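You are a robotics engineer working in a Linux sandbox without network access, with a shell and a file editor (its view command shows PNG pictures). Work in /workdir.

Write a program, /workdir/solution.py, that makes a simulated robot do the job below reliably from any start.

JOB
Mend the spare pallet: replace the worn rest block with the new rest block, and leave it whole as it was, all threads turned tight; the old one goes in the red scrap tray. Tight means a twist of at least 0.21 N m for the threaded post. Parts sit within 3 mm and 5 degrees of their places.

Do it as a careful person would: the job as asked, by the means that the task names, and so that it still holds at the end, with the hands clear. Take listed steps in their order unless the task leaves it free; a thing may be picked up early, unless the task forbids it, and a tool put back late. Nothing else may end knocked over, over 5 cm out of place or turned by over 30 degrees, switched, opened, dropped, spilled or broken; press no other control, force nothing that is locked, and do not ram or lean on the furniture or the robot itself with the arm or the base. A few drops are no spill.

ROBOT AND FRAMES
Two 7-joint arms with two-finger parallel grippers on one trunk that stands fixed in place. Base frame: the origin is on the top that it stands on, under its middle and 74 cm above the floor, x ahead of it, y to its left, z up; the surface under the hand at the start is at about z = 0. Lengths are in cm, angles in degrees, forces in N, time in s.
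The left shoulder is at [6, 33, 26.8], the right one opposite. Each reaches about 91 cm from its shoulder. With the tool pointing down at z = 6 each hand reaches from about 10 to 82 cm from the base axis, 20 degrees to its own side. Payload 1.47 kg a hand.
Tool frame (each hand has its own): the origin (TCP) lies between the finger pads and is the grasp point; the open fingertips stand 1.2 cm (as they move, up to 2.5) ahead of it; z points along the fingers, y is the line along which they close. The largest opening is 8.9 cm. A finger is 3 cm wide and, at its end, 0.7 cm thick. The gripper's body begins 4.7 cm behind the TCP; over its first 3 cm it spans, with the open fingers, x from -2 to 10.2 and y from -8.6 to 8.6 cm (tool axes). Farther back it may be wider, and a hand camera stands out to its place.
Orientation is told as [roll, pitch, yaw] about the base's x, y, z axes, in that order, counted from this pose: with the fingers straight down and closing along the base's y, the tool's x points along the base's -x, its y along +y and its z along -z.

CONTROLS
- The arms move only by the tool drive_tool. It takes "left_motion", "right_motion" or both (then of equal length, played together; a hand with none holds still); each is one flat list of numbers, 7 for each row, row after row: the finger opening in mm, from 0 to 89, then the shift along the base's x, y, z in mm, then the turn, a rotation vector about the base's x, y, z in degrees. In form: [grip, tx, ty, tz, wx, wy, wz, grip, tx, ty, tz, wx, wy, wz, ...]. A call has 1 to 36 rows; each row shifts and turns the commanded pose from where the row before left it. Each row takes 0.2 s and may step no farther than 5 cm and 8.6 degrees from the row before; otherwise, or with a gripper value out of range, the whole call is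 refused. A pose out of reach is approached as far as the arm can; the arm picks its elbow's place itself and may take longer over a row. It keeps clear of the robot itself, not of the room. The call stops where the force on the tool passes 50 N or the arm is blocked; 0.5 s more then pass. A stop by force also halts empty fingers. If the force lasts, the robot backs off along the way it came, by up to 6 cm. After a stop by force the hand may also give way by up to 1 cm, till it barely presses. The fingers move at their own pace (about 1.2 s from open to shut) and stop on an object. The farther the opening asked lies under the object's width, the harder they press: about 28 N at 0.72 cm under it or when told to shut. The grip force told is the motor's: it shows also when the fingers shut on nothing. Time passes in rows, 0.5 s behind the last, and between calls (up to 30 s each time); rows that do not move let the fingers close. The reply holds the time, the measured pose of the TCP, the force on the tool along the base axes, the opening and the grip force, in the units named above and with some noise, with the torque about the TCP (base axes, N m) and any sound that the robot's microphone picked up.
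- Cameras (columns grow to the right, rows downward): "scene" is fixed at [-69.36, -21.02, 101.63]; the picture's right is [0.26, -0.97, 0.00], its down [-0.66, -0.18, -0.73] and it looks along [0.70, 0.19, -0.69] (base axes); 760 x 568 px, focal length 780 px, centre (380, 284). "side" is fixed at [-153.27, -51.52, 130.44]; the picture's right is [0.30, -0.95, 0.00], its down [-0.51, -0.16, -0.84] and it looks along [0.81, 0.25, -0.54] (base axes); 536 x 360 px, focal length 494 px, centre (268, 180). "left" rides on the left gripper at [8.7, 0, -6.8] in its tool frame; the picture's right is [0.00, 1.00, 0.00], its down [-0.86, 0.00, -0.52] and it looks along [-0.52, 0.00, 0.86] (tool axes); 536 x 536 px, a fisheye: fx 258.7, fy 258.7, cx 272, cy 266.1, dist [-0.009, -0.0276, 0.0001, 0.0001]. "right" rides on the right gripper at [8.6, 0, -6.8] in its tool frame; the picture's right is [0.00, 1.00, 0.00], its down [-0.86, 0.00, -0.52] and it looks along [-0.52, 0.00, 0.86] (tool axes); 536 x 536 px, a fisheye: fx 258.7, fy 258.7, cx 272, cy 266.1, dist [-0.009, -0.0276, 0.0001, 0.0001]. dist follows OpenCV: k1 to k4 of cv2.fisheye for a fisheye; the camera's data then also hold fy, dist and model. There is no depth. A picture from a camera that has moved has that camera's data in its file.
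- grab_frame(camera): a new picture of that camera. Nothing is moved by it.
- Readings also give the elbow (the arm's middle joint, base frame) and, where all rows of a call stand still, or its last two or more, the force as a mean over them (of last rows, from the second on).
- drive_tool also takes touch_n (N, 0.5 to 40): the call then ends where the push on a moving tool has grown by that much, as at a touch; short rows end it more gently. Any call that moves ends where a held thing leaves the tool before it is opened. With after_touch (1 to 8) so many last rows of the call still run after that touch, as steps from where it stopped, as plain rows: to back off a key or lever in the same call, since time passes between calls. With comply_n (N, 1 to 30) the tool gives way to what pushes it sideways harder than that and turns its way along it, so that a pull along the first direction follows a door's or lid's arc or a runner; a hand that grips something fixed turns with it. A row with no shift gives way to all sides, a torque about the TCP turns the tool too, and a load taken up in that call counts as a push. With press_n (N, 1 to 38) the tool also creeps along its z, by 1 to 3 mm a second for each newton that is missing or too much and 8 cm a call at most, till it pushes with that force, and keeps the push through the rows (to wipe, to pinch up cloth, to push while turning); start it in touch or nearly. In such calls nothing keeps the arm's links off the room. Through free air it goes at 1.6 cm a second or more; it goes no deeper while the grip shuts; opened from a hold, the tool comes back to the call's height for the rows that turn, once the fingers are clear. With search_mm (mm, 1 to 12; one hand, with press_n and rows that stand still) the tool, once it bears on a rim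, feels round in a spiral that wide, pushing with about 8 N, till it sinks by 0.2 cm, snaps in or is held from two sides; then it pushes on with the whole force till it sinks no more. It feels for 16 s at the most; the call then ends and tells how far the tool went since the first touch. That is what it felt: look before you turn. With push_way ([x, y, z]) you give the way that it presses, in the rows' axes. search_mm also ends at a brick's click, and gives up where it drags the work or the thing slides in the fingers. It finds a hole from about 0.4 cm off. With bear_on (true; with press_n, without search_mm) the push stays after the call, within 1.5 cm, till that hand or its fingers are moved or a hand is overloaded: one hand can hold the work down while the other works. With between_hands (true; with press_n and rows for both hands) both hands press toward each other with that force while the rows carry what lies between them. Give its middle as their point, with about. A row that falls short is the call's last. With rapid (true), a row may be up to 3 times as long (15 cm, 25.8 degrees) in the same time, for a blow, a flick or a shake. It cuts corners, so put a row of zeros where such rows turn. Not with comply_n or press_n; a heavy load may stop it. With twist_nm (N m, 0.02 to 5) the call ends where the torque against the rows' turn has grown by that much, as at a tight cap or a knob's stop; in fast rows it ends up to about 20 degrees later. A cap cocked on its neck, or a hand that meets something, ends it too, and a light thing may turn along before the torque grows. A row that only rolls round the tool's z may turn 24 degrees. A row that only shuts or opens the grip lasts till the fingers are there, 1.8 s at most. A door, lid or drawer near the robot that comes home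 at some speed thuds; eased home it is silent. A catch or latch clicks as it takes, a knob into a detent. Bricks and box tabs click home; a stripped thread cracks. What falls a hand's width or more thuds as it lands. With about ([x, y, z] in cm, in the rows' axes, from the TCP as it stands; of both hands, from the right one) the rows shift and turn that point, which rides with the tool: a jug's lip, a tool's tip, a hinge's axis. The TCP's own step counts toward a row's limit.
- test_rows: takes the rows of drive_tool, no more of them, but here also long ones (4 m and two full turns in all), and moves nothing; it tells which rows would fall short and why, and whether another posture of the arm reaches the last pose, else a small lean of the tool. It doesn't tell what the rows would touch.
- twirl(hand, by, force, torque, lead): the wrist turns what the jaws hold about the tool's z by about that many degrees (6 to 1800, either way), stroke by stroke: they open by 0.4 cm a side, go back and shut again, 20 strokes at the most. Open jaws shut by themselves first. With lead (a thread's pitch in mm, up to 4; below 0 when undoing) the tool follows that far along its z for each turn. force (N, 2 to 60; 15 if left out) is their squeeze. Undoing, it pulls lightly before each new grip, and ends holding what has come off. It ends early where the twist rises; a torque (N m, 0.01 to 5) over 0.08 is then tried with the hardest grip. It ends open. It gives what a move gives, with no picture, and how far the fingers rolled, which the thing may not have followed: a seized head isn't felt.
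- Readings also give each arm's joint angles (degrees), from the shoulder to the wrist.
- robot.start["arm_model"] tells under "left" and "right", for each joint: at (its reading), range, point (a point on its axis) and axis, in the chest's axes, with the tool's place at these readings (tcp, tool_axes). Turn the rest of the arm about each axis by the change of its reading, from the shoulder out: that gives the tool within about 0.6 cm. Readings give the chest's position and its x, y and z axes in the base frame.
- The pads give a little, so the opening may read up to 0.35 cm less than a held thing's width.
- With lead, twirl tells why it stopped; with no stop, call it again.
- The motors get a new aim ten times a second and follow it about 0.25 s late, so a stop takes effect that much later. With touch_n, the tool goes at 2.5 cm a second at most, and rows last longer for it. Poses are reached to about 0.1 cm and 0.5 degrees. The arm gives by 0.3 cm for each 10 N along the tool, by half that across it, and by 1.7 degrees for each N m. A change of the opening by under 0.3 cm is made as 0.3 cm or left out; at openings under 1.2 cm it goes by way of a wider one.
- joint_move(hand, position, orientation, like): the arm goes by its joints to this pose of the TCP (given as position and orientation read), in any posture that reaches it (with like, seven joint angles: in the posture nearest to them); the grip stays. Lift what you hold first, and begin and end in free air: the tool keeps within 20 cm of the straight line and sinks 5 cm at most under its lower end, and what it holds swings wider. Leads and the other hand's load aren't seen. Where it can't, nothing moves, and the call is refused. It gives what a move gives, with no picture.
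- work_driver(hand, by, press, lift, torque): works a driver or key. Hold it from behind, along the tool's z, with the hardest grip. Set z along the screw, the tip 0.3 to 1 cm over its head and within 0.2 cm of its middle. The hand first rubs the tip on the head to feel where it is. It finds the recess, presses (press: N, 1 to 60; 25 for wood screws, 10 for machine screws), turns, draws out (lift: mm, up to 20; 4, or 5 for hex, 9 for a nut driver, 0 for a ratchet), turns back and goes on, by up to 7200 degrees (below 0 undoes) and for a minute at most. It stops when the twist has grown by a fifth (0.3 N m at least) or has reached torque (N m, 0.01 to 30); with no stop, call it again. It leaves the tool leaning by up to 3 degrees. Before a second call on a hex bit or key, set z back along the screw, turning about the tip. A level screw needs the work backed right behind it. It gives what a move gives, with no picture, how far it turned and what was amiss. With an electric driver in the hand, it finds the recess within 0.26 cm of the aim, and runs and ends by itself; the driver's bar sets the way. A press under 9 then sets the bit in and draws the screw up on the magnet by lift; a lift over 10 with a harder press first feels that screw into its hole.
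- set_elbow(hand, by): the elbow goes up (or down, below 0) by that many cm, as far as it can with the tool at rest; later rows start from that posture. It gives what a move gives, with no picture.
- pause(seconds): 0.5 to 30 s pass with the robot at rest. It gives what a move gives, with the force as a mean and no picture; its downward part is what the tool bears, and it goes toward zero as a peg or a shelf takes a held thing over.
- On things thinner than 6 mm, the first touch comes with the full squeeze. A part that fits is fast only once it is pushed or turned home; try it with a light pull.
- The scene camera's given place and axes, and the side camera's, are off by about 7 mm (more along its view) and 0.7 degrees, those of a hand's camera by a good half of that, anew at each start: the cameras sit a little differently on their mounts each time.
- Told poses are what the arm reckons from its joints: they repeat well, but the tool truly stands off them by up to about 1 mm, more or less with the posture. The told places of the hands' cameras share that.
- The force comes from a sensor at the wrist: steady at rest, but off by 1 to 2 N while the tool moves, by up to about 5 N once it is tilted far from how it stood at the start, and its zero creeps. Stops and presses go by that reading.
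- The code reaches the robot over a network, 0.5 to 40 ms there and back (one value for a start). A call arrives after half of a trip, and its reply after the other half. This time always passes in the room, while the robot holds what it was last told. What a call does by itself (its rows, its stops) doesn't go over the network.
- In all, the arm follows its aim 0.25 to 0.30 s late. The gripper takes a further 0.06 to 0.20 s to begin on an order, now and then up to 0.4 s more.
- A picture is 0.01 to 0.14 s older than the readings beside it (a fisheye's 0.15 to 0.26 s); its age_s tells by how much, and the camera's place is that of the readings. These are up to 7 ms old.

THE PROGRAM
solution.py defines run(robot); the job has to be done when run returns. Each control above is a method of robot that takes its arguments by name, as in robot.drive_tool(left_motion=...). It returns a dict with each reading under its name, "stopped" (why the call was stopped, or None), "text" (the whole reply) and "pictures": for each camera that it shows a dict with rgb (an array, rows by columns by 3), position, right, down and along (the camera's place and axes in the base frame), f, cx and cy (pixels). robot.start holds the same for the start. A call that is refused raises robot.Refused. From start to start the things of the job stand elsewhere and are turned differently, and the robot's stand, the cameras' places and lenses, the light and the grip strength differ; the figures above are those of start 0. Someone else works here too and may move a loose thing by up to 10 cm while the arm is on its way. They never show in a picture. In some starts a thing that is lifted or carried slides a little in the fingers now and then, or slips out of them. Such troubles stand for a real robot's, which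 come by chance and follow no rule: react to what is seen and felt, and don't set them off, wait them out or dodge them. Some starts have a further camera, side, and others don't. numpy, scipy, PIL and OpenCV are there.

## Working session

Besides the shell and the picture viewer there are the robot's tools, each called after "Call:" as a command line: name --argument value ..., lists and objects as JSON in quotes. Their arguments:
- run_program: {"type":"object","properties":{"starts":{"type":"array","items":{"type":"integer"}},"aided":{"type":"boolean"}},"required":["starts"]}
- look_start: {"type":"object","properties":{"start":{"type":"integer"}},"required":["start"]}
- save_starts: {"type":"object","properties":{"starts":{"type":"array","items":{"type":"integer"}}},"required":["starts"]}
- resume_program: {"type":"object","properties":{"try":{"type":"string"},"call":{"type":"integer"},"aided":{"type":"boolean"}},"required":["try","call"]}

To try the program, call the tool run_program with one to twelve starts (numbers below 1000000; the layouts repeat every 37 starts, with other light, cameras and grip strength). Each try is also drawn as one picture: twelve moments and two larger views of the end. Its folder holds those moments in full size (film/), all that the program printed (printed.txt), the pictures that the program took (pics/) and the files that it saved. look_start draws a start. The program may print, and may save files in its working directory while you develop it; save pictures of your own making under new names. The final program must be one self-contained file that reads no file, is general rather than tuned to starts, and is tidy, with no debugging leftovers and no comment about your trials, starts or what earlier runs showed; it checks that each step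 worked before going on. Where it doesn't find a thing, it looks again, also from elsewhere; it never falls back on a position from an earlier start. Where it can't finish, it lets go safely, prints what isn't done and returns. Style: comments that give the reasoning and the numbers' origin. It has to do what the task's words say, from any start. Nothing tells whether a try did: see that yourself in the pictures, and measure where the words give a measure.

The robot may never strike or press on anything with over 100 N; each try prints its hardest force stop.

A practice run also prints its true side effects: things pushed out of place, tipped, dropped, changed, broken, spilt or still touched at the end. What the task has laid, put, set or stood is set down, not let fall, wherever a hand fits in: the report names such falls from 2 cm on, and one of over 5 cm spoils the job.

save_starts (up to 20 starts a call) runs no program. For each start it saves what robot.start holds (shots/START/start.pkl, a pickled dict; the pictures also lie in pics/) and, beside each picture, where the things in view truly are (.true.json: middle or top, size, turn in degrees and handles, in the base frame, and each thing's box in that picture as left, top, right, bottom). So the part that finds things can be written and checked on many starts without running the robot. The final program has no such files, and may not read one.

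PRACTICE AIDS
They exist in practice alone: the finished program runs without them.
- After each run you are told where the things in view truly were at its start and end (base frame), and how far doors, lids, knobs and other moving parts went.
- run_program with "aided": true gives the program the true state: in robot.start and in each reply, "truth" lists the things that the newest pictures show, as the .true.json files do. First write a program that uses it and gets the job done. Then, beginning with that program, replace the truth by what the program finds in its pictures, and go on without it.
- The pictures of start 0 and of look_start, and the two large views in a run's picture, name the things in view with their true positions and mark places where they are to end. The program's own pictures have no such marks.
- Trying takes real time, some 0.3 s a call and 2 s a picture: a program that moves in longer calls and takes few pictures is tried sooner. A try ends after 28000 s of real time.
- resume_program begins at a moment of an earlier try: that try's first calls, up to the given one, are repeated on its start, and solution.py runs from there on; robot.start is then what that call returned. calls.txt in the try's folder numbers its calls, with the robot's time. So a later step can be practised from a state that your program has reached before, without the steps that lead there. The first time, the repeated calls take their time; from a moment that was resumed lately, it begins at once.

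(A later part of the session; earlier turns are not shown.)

Call:
run_program --starts '[296,297,298,299,300,301,302,303,304,305,306,307]' --aided false

```text
start 296: the program ran to its end; ended at 690 s after 453 calls; force stops 0; side effects: none; picture: runs/058_start296/film.png
truly, at the start (base frame, cm): new rest block middle [3.9, 13.3, 3.3], turned -126.0 degrees; keeper plate middle [27.0, 22.5, 4.1], turned -135.0 degrees; threaded post middle [31.3, 26.7, 11.5], turned -135.0 degrees; threaded post middle [22.8, 18.2, 11.5], turned -135.0 degrees; worn rest block middle [27.0, 22.5, 5.7], turned -135.0 degrees; red scrap tray top [12.1, -10.8, 0.4], turned -119.0 degrees; post stand middle [41.9, 44.0, 1.5], turned -171.0 degrees; spare pallet middle [30.7, 18.8, 3.0], turned -135.0 degrees
truly, at the end (base frame, cm): new rest block middle [26.9, 22.5, 5.7], turned 45.0 degrees; keeper plate middle [26.9, 22.5, 4.1], turned -135.0 degrees; threaded post middle [31.2, 26.7, 11.4], turned -135.0 degrees; threaded post middle [22.7, 18.3, 11.4], turned -179.0 degrees; worn rest block middle [12.1, -10.6, 3.7], turned 121.0 degrees; red scrap tray top [12.1, -10.8, 0.4], turned -119.0 degrees; spare pallet middle [30.7, 18.8, 3.0], turned -135.0 degrees; post stand middle [41.9, 44.0, 1.5], turned -171.0 degrees; leaflet middle [54.8, 3.6, 13.3], turned -122.0 degrees; scrap tray middle [12.1, -10.8, 2.5], turned -119.0 degrees
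The pallet is mended.

start 297: the program ran to its end; ended at 709 s after 470 calls; force stops 0; side effects: none; picture: runs/058_start297/film.png
truly, at the start (base frame, cm): new rest block middle [10.3, 16.8, 3.3], turned 101.0 degrees; keeper plate middle [27.0, 29.6, 4.1], turned -135.0 degrees; threaded post middle [31.3, 33.8, 11.5], turned -135.0 degrees; threaded post middle [22.8, 25.3, 11.5], turned -135.0 degrees; worn rest block middle [27.0, 29.6, 5.7], turned -135.0 degrees; red scrap tray top [18.4, -3.4, 0.4], turned -115.0 degrees; post stand middle [42.4, 43.8, 1.5], turned -138.0 degrees; spare pallet middle [30.7, 25.8, 3.0], turned -135.0 degrees
truly, at the end (base frame, cm): new rest block middle [27.0, 29.6, 5.7], turned -135.0 degrees; keeper plate middle [27.0, 29.6, 4.1], turned -135.0 degrees; threaded post middle [31.2, 33.8, 11.4], turned -125.0 degrees; threaded post middle [22.7, 25.3, 11.4], turned -162.0 degrees; worn rest block middle [18.1, -3.3, 3.7], turned 156.0 degrees; red scrap tray top [18.4, -3.4, 0.4], turned -115.0 degrees; spare pallet middle [30.7, 25.8, 3.0], turned -135.0 degrees; post stand middle [42.4, 43.8, 1.5], turned -138.0 degrees; leaflet middle [55.1, 9.2, 13.3], turned -134.0 degrees; scrap tray middle [18.4, -3.4, 2.5], turned -115.0 degrees
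The pallet is mended.

start 298: the program ran to its end; ended at 714 s after 449 calls; force stops 0; side effects: none; picture: runs/058_start298/film.png
truly, at the start (base frame, cm): new rest block middle [1.7, 11.8, 3.3], turned 100.0 degrees; keeper plate middle [27.0, 22.5, 4.1], turned -135.0 degrees; threaded post middle [31.3, 26.7, 11.5], turned -135.0 degrees; threaded post middle [22.8, 18.2, 11.5], turned -135.0 degrees; worn rest block middle [27.0, 22.5, 5.7], turned -135.0 degrees; red scrap tray top [16.0, -8.1, 0.4], turned -106.0 degrees; post stand middle [37.3, 44.5, 1.5], turned -166.0 degrees; leaflet middle [58.0, 4.4, 13.3], turned -137.0 degrees; spare pallet middle [30.7, 18.8, 3.0], turned -135.0 degrees
truly, at the end (base frame, cm): new rest block middle [26.9, 22.5, 5.7], turned -135.0 degrees; keeper plate middle [26.9, 22.5, 4.1], turned -134.0 degrees; threaded post middle [31.2, 26.7, 11.4], turned -137.0 degrees; threaded post middle [22.7, 18.2, 11.4], turned -178.0 degrees; worn rest block middle [15.8, -8.2, 3.7], turned 134.0 degrees; red scrap tray top [16.0, -8.1, 0.4], turned -106.0 degrees; spare pallet middle [30.7, 18.8, 3.0], turned -135.0 degrees; post stand middle [37.3, 44.5, 1.5], turned -166.0 degrees; leaflet middle [58.0, 4.4, 13.3], turned -137.0 degrees; scrap tray middle [16.0, -8.1, 2.5], turned -106.0 degrees
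The pallet is mended.

start 299: the program ran to its end; ended at 729 s after 470 calls; force stops 0; side effects: none; picture: runs/058_start299/film.png
truly, at the start (base frame, cm): new rest block middle [12.5, 11.2, 3.3], turned 59.0 degrees; keeper plate middle [27.0, 29.6, 4.1], turned -135.0 degrees; threaded post middle [31.3, 33.8, 11.5], turned -135.0 degrees; threaded post middle [22.8, 25.3, 11.5], turned -135.0 degrees; worn rest block middle [27.0, 29.6, 5.7], turned -135.0 degrees; red scrap tray top [16.8, -5.9, 0.4], turned -138.0 degrees; post stand middle [44.7, 45.8, 1.5], turned -115.0 degrees; spare pallet middle [30.7, 25.8, 3.0], turned -135.0 degrees; scrap tray middle [16.8, -5.9, 2.5], turned -138.0 degrees
truly, at the end (base frame, cm): new rest block middle [26.9, 29.6, 5.7], turned 45.0 degrees; keeper plate middle [27.0, 29.7, 4.1], turned -135.0 degrees; threaded post middle [31.2, 33.8, 11.4], turned -120.0 degrees; threaded post middle [22.7, 25.3, 11.4], turned -163.0 degrees; worn rest block middle [16.6, -5.8, 3.7], turned 131.0 degrees; red scrap tray top [16.8, -5.9, 0.4], turned -138.0 degrees; spare pallet middle [30.7, 25.9, 3.0], turned -135.0 degrees; post stand middle [44.7, 45.8, 1.5], turned -115.0 degrees; leaflet middle [60.7, 4.9, 13.3], turned -135.0 degrees
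The pallet is mended.

start 300: the program ran to its end; ended at 681 s after 449 calls; force stops 0; side effects: none; picture: runs/058_start300/film.png
truly, at the start (base frame, cm): new rest block middle [9.6, 21.2, 3.3], turned -133.0 degrees; keeper plate middle [27.0, 22.5, 4.1], turned -135.0 degrees; threaded post middle [31.3, 26.7, 11.5], turned -135.0 degrees; threaded post middle [22.8, 18.2, 11.5], turned -135.0 degrees; worn rest block middle [27.0, 22.5, 5.7], turned -135.0 degrees; red scrap tray top [13.0, -11.8, 0.4], turned -165.0 degrees; post stand middle [45.6, 42.4, 1.5], turned -109.0 degrees; scrap tray middle [13.0, -11.8, 2.5], turned -165.0 degrees
truly, at the end (base frame, cm): new rest block middle [27.0, 22.5, 5.7], turned 45.0 degrees; keeper plate middle [26.9, 22.5, 4.1], turned -135.0 degrees; threaded post middle [31.2, 26.8, 11.4], turned -136.0 degrees; threaded post middle [22.7, 18.3, 11.4], turned -180.0 degrees; worn rest block middle [12.8, -11.4, 3.7], turned 105.0 degrees; red scrap tray top [13.0, -11.8, 0.4], turned -165.0 degrees; spare pallet middle [30.7, 18.8, 3.0], turned -135.0 degrees; leaflet middle [55.4, 5.9, 13.3], turned -130.0 degrees; post stand middle [45.6, 42.4, 1.5], turned -109.0 degrees; scrap tray middle [13.0, -11.8, 2.5], turned -165.0 degrees
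The pallet is mended.

start 301: the program ran to its end; ended at 681 s after 438 calls; force stops 0; side effects: none; picture: runs/058_start301/film.png
truly, at the start (base frame, cm): new rest block middle [28.9, -39.8, 3.3], turned -77.0 degrees; keeper plate middle [27.0, -22.5, 4.1], turned -45.0 degrees; threaded post middle [22.8, -18.2, 11.5], turned -45.0 degrees; threaded post middle [31.3, -26.7, 11.5], turned -45.0 degrees; worn rest block middle [27.0, -22.5, 5.7], turned -45.0 degrees; red scrap tray top [53.6, -39.4, 0.4], turned -62.0 degrees; leaflet middle [59.7, 2.0, 13.3], turned -45.0 degrees; scrap tray middle [53.6, -39.4, 2.5], turned -62.0 degrees; spare pallet middle [30.7, -18.8, 3.0], turned -45.0 degrees
truly, at the end (base frame, cm): new rest block middle [27.0, -22.5, 5.7], turned -45.0 degrees; keeper plate middle [27.1, -22.6, 4.1], turned -45.0 degrees; threaded post middle [22.8, -18.3, 11.4], turned -79.0 degrees; threaded post middle [31.3, -26.8, 11.4], turned -126.0 degrees; worn rest block middle [53.6, -39.5, 3.7], turned -2.0 degrees; red scrap tray top [53.6, -39.4, 0.4], turned -62.0 degrees; spare pallet middle [30.7, -18.8, 3.0], turned -45.0 degrees; post stand middle [13.3, -5.6, 1.5], turned -51.0 degrees; scrap tray middle [53.6, -39.4, 2.5], turned -62.0 degrees; leaflet middle [59.7, 2.0, 13.3], turned -45.0 degrees
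The pallet is mended.

start 302: the program ran to its end; ended at 712 s after 469 calls; force stops 0; side effects: none; picture: runs/058_start302/film.png
truly, at the start (base frame, cm): new rest block middle [11.6, 20.7, 3.3], turned 130.0 degrees; keeper plate middle [27.0, 22.5, 4.1], turned -135.0 degrees; threaded post middle [31.3, 26.7, 11.5], turned -135.0 degrees; threaded post middle [22.8, 18.2, 11.5], turned -135.0 degrees; worn rest block middle [27.0, 22.5, 5.7], turned -135.0 degrees; red scrap tray top [12.9, -8.7, 0.4], turned -153.0 degrees; post stand middle [49.7, 37.5, 1.5], turned -163.0 degrees; spare pallet middle [30.7, 18.8, 3.0], turned -135.0 degrees
truly, at the end (base frame, cm): new rest block middle [27.0, 22.6, 5.7], turned -135.0 degrees; keeper plate middle [27.0, 22.6, 4.1], turned -135.0 degrees; threaded post middle [31.2, 26.8, 11.4], turned -135.0 degrees; threaded post middle [22.7, 18.3, 11.4], turned 179.0 degrees; worn rest block middle [12.8, -8.5, 3.7], turned 147.0 degrees; red scrap tray top [12.9, -8.7, 0.4], turned -153.0 degrees; spare pallet middle [30.7, 18.8, 3.0], turned -135.0 degrees; leaflet middle [51.5, 2.2, 13.3], turned -121.0 degrees; post stand middle [49.7, 37.5, 1.5], turned -163.0 degrees; scrap tray middle [12.9, -8.7, 2.5], turned -153.0 degrees
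The pallet is mended.

start 303: the program ran to its end; ended at 750 s after 453 calls; force stops 0; side effects: none; picture: runs/058_start303/film.png
truly, at the start (base frame, cm): new rest block middle [27.2, -50.9, 3.3], turned 143.0 degrees; keeper plate middle [27.0, -29.6, 4.1], turned -45.0 degrees; threaded post middle [22.8, -25.3, 11.5], turned -45.0 degrees; threaded post middle [31.3, -33.8, 11.5], turned -45.0 degrees; worn rest block middle [27.0, -29.6, 5.7], turned -45.0 degrees; red scrap tray top [51.7, -44.5, 0.4], turned -11.0 degrees; leaflet middle [49.0, -3.8, 13.3], turned -49.0 degrees; spare pallet middle [30.7, -25.8, 3.0], turned -45.0 degrees; scrap tray middle [51.7, -44.5, 2.5], turned -11.0 degrees; post stand middle [13.7, -12.9, 1.5], turned -42.0 degrees
truly, at the end (base frame, cm): new rest block middle [27.0, -29.6, 5.7], turned 135.0 degrees; keeper plate middle [27.0, -29.5, 4.1], turned -45.0 degrees; threaded post middle [22.8, -25.3, 11.4], turned -100.0 degrees; threaded post middle [31.3, -33.8, 11.4], turned -139.0 degrees; worn rest block middle [51.7, -44.6, 3.7], turned -101.0 degrees; red scrap tray top [51.7, -44.5, 0.4], turned -11.0 degrees; spare pallet middle [30.7, -25.9, 3.0], turned -45.0 degrees; post stand middle [13.7, -12.9, 1.5], turned -42.0 degrees; leaflet middle [49.0, -3.8, 13.3], turned -49.0 degrees; scrap tray middle [51.7, -44.5, 2.5], turned -11.0 degrees
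The pallet is mended.

start 304: the program ran to its end; ended at 724 s after 473 calls; force stops 0; side effects: none; picture: runs/058_start304/film.png
truly, at the start (base frame, cm): new rest block middle [27.6, -50.8, 3.3], turned 81.0 degrees; keeper plate middle [27.0, -29.6, 4.1], turned -45.0 degrees; threaded post middle [22.8, -25.3, 11.5], turned -45.0 degrees; threaded post middle [31.3, -33.8, 11.5], turned -45.0 degrees; worn rest block middle [27.0, -29.6, 5.7], turned -45.0 degrees; red scrap tray top [57.8, -42.7, 0.4], turned -24.0 degrees; leaflet middle [45.4, -7.1, 13.3], turned -47.0 degrees; scrap tray middle [57.8, -42.7, 2.5], turned -24.0 degrees; spare pallet middle [30.7, -25.8, 3.0], turned -45.0 degrees
truly, at the end (base frame, cm): new rest block middle [27.0, -29.6, 5.7], turned 135.0 degrees; keeper plate middle [27.0, -29.5, 4.1], turned -45.0 degrees; threaded post middle [22.8, -25.3, 11.4], turned -97.0 degrees; threaded post middle [31.2, -33.8, 11.4], turned -143.0 degrees; worn rest block middle [57.7, -42.8, 3.7], turned -84.0 degrees; red scrap tray top [57.8, -42.7, 0.4], turned -24.0 degrees; spare pallet middle [30.7, -25.8, 3.0], turned -45.0 degrees; leaflet middle [45.4, -7.1, 13.3], turned -47.0 degrees; post stand middle [9.8, -12.5, 1.5], turned -62.0 degrees; scrap tray middle [57.8, -42.7, 2.5], turned -24.0 degrees
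The pallet is mended.

start 305: the program ran to its end; ended at 758 s after 501 calls; force stops 0; side effects: none; picture: runs/058_start305/film.png
truly, at the start (base frame, cm): new rest block middle [0.5, 16.1, 3.3], turned -3.0 degrees; keeper plate middle [27.0, 29.6, 4.1], turned -135.0 degrees; threaded post middle [31.3, 33.8, 11.5], turned -135.0 degrees; threaded post middle [22.8, 25.3, 11.5], turned -135.0 degrees; worn rest block middle [27.0, 29.6, 5.7], turned -135.0 degrees; red scrap tray top [16.2, -4.8, 0.4], turned -147.0 degrees; post stand middle [44.1, 45.2, 1.5], turned -98.0 degrees; spare pallet middle [30.7, 25.8, 3.0], turned -135.0 degrees
truly, at the end (base frame, cm): new rest block middle [27.0, 29.6, 5.7], turned -135.0 degrees; keeper plate middle [26.9, 29.5, 4.1], turned -135.0 degrees; threaded post middle [31.2, 33.8, 11.4], turned -88.0 degrees; threaded post middle [22.7, 25.3, 11.4], turned -162.0 degrees; worn rest block middle [16.1, -4.9, 3.7], turned 153.0 degrees; red scrap tray top [16.2, -4.8, 0.4], turned -147.0 degrees; spare pallet middle [30.7, 25.9, 3.0], turned -135.0 degrees; post stand middle [44.1, 45.2, 1.5], turned -98.0 degrees; leaflet middle [54.4, 6.8, 13.3], turned -121.0 degrees; scrap tray middle [16.2, -4.8, 2.5], turned -147.0 degrees
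Trouble to take post 1 off: the arm fell short.
The pallet is mended.

start 306: the program ran to its end; ended at 721 s after 455 calls; force stops 0; side effects: none; picture: runs/058_start306/film.png
truly, at the start (base frame, cm): new rest block middle [33.3, -47.0, 3.3], turned 52.0 degrees; keeper plate middle [27.0, -22.5, 4.1], turned -45.0 degrees; threaded post middle [22.8, -18.2, 11.5], turned -45.0 degrees; threaded post middle [31.3, -26.7, 11.5], turned -45.0 degrees; worn rest block middle [27.0, -22.5, 5.7], turned -45.0 degrees; red scrap tray top [51.5, -34.6, 0.4], turned -65.0 degrees; spare pallet middle [30.7, -18.8, 3.0], turned -45.0 degrees; leaflet middle [58.7, -3.6, 13.3], turned -40.0 degrees; post stand middle [15.7, -1.2, 1.5], turned -75.0 degrees; scrap tray middle [51.5, -34.6, 2.5], turned -65.0 degrees
truly, at the end (base frame, cm): new rest block middle [27.0, -22.5, 5.7], turned 135.0 degrees; keeper plate middle [27.1, -22.5, 4.1], turned -45.0 degrees; threaded post middle [22.7, -18.3, 11.4], turned -83.0 degrees; threaded post middle [31.2, -26.7, 11.4], turned -124.0 degrees; worn rest block middle [51.4, -34.7, 3.7], turned -155.0 degrees; red scrap tray top [51.5, -34.6, 0.4], turned -65.0 degrees; spare pallet middle [30.7, -18.8, 3.0], turned -45.0 degrees; post stand middle [15.7, -1.2, 1.5], turned -75.0 degrees; scrap tray middle [51.5, -34.6, 2.5], turned -65.0 degrees; leaflet middle [58.7, -3.6, 13.3], turned -40.0 degrees
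The pallet is mended.

start 307: the program ran to its end; ended at 664 s after 452 calls; force stops 0; side effects: none; picture: runs/058_start307/film.png
truly, at the start (base frame, cm): new rest block middle [13.5, 12.6, 3.3], turned 92.0 degrees; keeper plate middle [27.0, 29.6, 4.1], turned -135.0 degrees; threaded post middle [31.3, 33.8, 11.5], turned -135.0 degrees; threaded post middle [22.8, 25.3, 11.5], turned -135.0 degrees; worn rest block middle [27.0, 29.6, 5.7], turned -135.0 degrees; red scrap tray top [21.7, -6.7, 0.4], turned -123.0 degrees; post stand middle [47.4, 41.2, 1.5], turned -116.0 degrees; spare pallet middle [30.7, 25.8, 3.0], turned -135.0 degrees; scrap tray middle [21.7, -6.7, 2.5], turned -123.0 degrees
truly, at the end (base frame, cm): new rest block middle [27.0, 29.5, 5.7], turned -135.0 degrees; keeper plate middle [26.9, 29.5, 4.1], turned -135.0 degrees; threaded post middle [31.2, 33.7, 11.4], turned -123.0 degrees; threaded post middle [22.7, 25.2, 11.4], turned -166.0 degrees; worn rest block middle [21.6, -6.8, 3.7], turned 148.0 degrees; red scrap tray top [21.7, -6.7, 0.4], turned -123.0 degrees; spare pallet middle [30.7, 25.8, 3.0], turned -135.0 degrees; post stand middle [47.4, 41.2, 1.5], turned -116.0 degrees; leaflet middle [52.3, 9.1, 13.3], turned -137.0 degrees; scrap tray middle [21.7, -6.7, 2.5], turned -123.0 degrees
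The pallet is mended.
```

View /workdir/runs/058_start305/film.png

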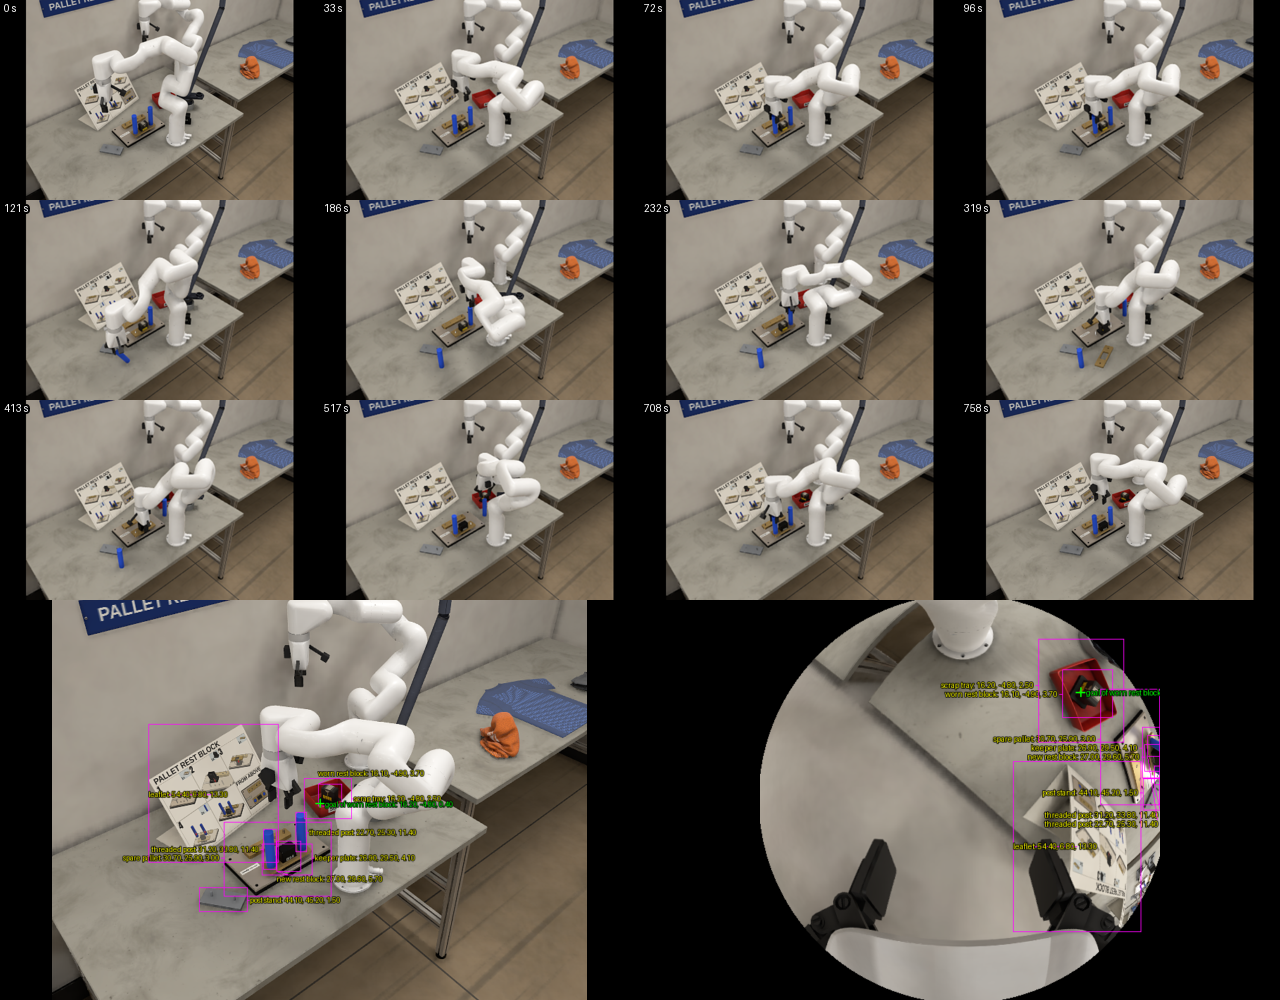

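```bash
cd /workdir && ls runs/058_start305 && for d in runs/058_start*; do echo "$d: $(cat $d/printed.txt | tr '\n' '|')"; done; grep -n -i "twirl" runs/058_start305/calls.txt | tail -12 | cut -c1-400
```

```text
calls.txt
film
film.png
pics
printed.txt
solution.py
runs/058_start296: The pallet is mended.|
runs/058_start297: The pallet is mended.|
runs/058_start298: The pallet is mended.|
runs/058_start299: The pallet is mended.|
runs/058_start300: The pallet is mended.|
runs/058_start301: The pallet is mended.|
runs/058_start302: The pallet is mended.|
runs/058_start303: The pallet is mended.|
runs/058_start304: The pallet is mended.|
runs/058_start305: Trouble to take post 1 off: the arm fell short.|The pallet is mended.|
runs/058_start306: The pallet is mended.|
runs/058_start307: The pallet is mended.|
```

```bash
cd /workdir && ls runs/058_start305/film; sed -n 1,140p runs/058_start305/calls.txt | cut -c1-200
```

```text
00_0s.png
01_33s.png
02_72s.png
03_96s.png
04_121s.png
05_186s.png
06_232s.png
07_319s.png
08_413s.png
09_517s.png
10_708s.png
11_758s.png
1 1.1 s drive_tool
2 2.2 s drive_tool
3 3.4 s set_elbow
4 4.2 s drive_tool
5 4.9 s drive_tool
6 5.6 s drive_tool
7 6.7 s drive_tool
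8 6.8 s test_rows
9 9.1 s drive_tool
10 10.4 s set_elbow
11 10.4 s grab_frame
12 10.5 s test_rows
13 13.0 s drive_tool
14 13.0 s grab_frame
15 13.1 s test_rows
16 15.6 s drive_tool
17 15.7 s grab_frame
18 15.7 s test_rows
19 18.3 s drive_tool
20 19.6 s set_elbow
21 19.6 s grab_frame
22 19.7 s test_rows
23 22.3 s drive_tool
24 22.3 s grab_frame
25 33.4 s test_rows
26 33.5 s test_rows
27 34.8 s drive_tool
28 34.8 s test_rows
29 36.3 s drive_tool
30 37.3 s set_elbow
31 37.3 s grab_frame
32 38.2 s drive_tool
33 41.3 s drive_tool
34 41.3 s grab_frame
35 41.4 s grab_frame
36 42.2 s drive_tool
37 42.9 s drive_tool
38 44.0 s drive_tool
39 45.1 s drive_tool
40 46.5 s drive_tool
41 48.0 s drive_tool
42 49.1 s drive_tool
43 53.0 s drive_tool
44 53.8 s drive_tool
45 54.9 s drive_tool
46 55.8 s drive_tool
47 59.3 s drive_tool
48 61.1 s drive_tool
49 62.2 s drive_tool
50 66.1 s drive_tool
51 66.8 s drive_tool
52 68.0 s drive_tool
53 71.5 s drive_tool
54 73.2 s drive_tool
55 77.2 s drive_tool
56 77.9 s drive_tool
57 79.0 s drive_tool
58 79.9 s drive_tool
59 83.4 s drive_tool
60 85.2 s drive_tool
61 86.3 s drive_tool
62 90.2 s drive_tool
63 90.9 s drive_tool
64 92.3 s drive_tool
65 95.8 s drive_tool
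66 97.5 s drive_tool
67 101.5 s drive_tool
68 102.2 s drive_tool
69 103.7 s drive_tool
70 107.3 s drive_tool
71 108.8 s drive_tool
72 112.7 s drive_tool
73 113.8 s drive_tool
74 114.5 s drive_tool
75 115.8 s set_elbow
76 115.9 s test_rows
77 121.2 s drive_tool
78 123.0 s drive_tool
79 124.2 s drive_tool
80 125.4 s drive_tool
81 128.5 s drive_tool
82 128.5 s test_rows
83 128.5 s test_rows
84 130.4 s drive_tool
85 130.5 s grab_frame
86 130.6 s test_rows
87 134.3 s drive_tool
88 134.3 s grab_frame
89 134.4 s test_rows
90 138.1 s drive_tool
91 138.1 s grab_frame
92 139.7 s test_rows
93 144.2 s drive_tool
94 144.2 s grab_frame
95 144.5 s test_rows
96 150.0 s drive_tool
97 151.5 s set_elbow
98 151.5 s grab_frame
99 152.3 s test_rows
100 152.4 s test_rows
101 153.1 s drive_tool
102 153.9 s set_elbow
103 154.0 s test_rows
104 159.6 s drive_tool
105 159.6 s grab_frame
106 160.3 s drive_tool
107 163.5 s drive_tool
108 165.2 s drive_tool
109 166.5 s drive_tool
110 167.4 s set_elbow
111 167.5 s test_rows
112 171.2 s drive_tool
113 171.2 s grab_frame
114 172.2 s drive_tool
115 174.3 s drive_tool
116 175.5 s drive_tool
117 177.6 s drive_tool
118 177.6 s grab_frame
119 177.8 s test_rows
120 177.9 s test_rows
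121 178.8 s drive_tool
122 178.9 s test_rows
123 186.1 s drive_tool
124 187.4 s set_elbow
125 187.4 s grab_frame
126 188.2 s drive_tool
127 191.3 s drive_tool
128 191.3 s grab_frame
129 191.4 s grab_frame
130 192.3 s drive_tool
131 193.0 s drive_tool
132 194.1 s drive_tool
133 195.7 s drive_tool
134 197.2 s drive_tool
135 198.1 s drive_tool
136 199.4 s drive_tool
137 201.1 s drive_tool
138 202.3 s drive_tool
139 206.2 s drive_tool
140 206.9 s drive_tool
```

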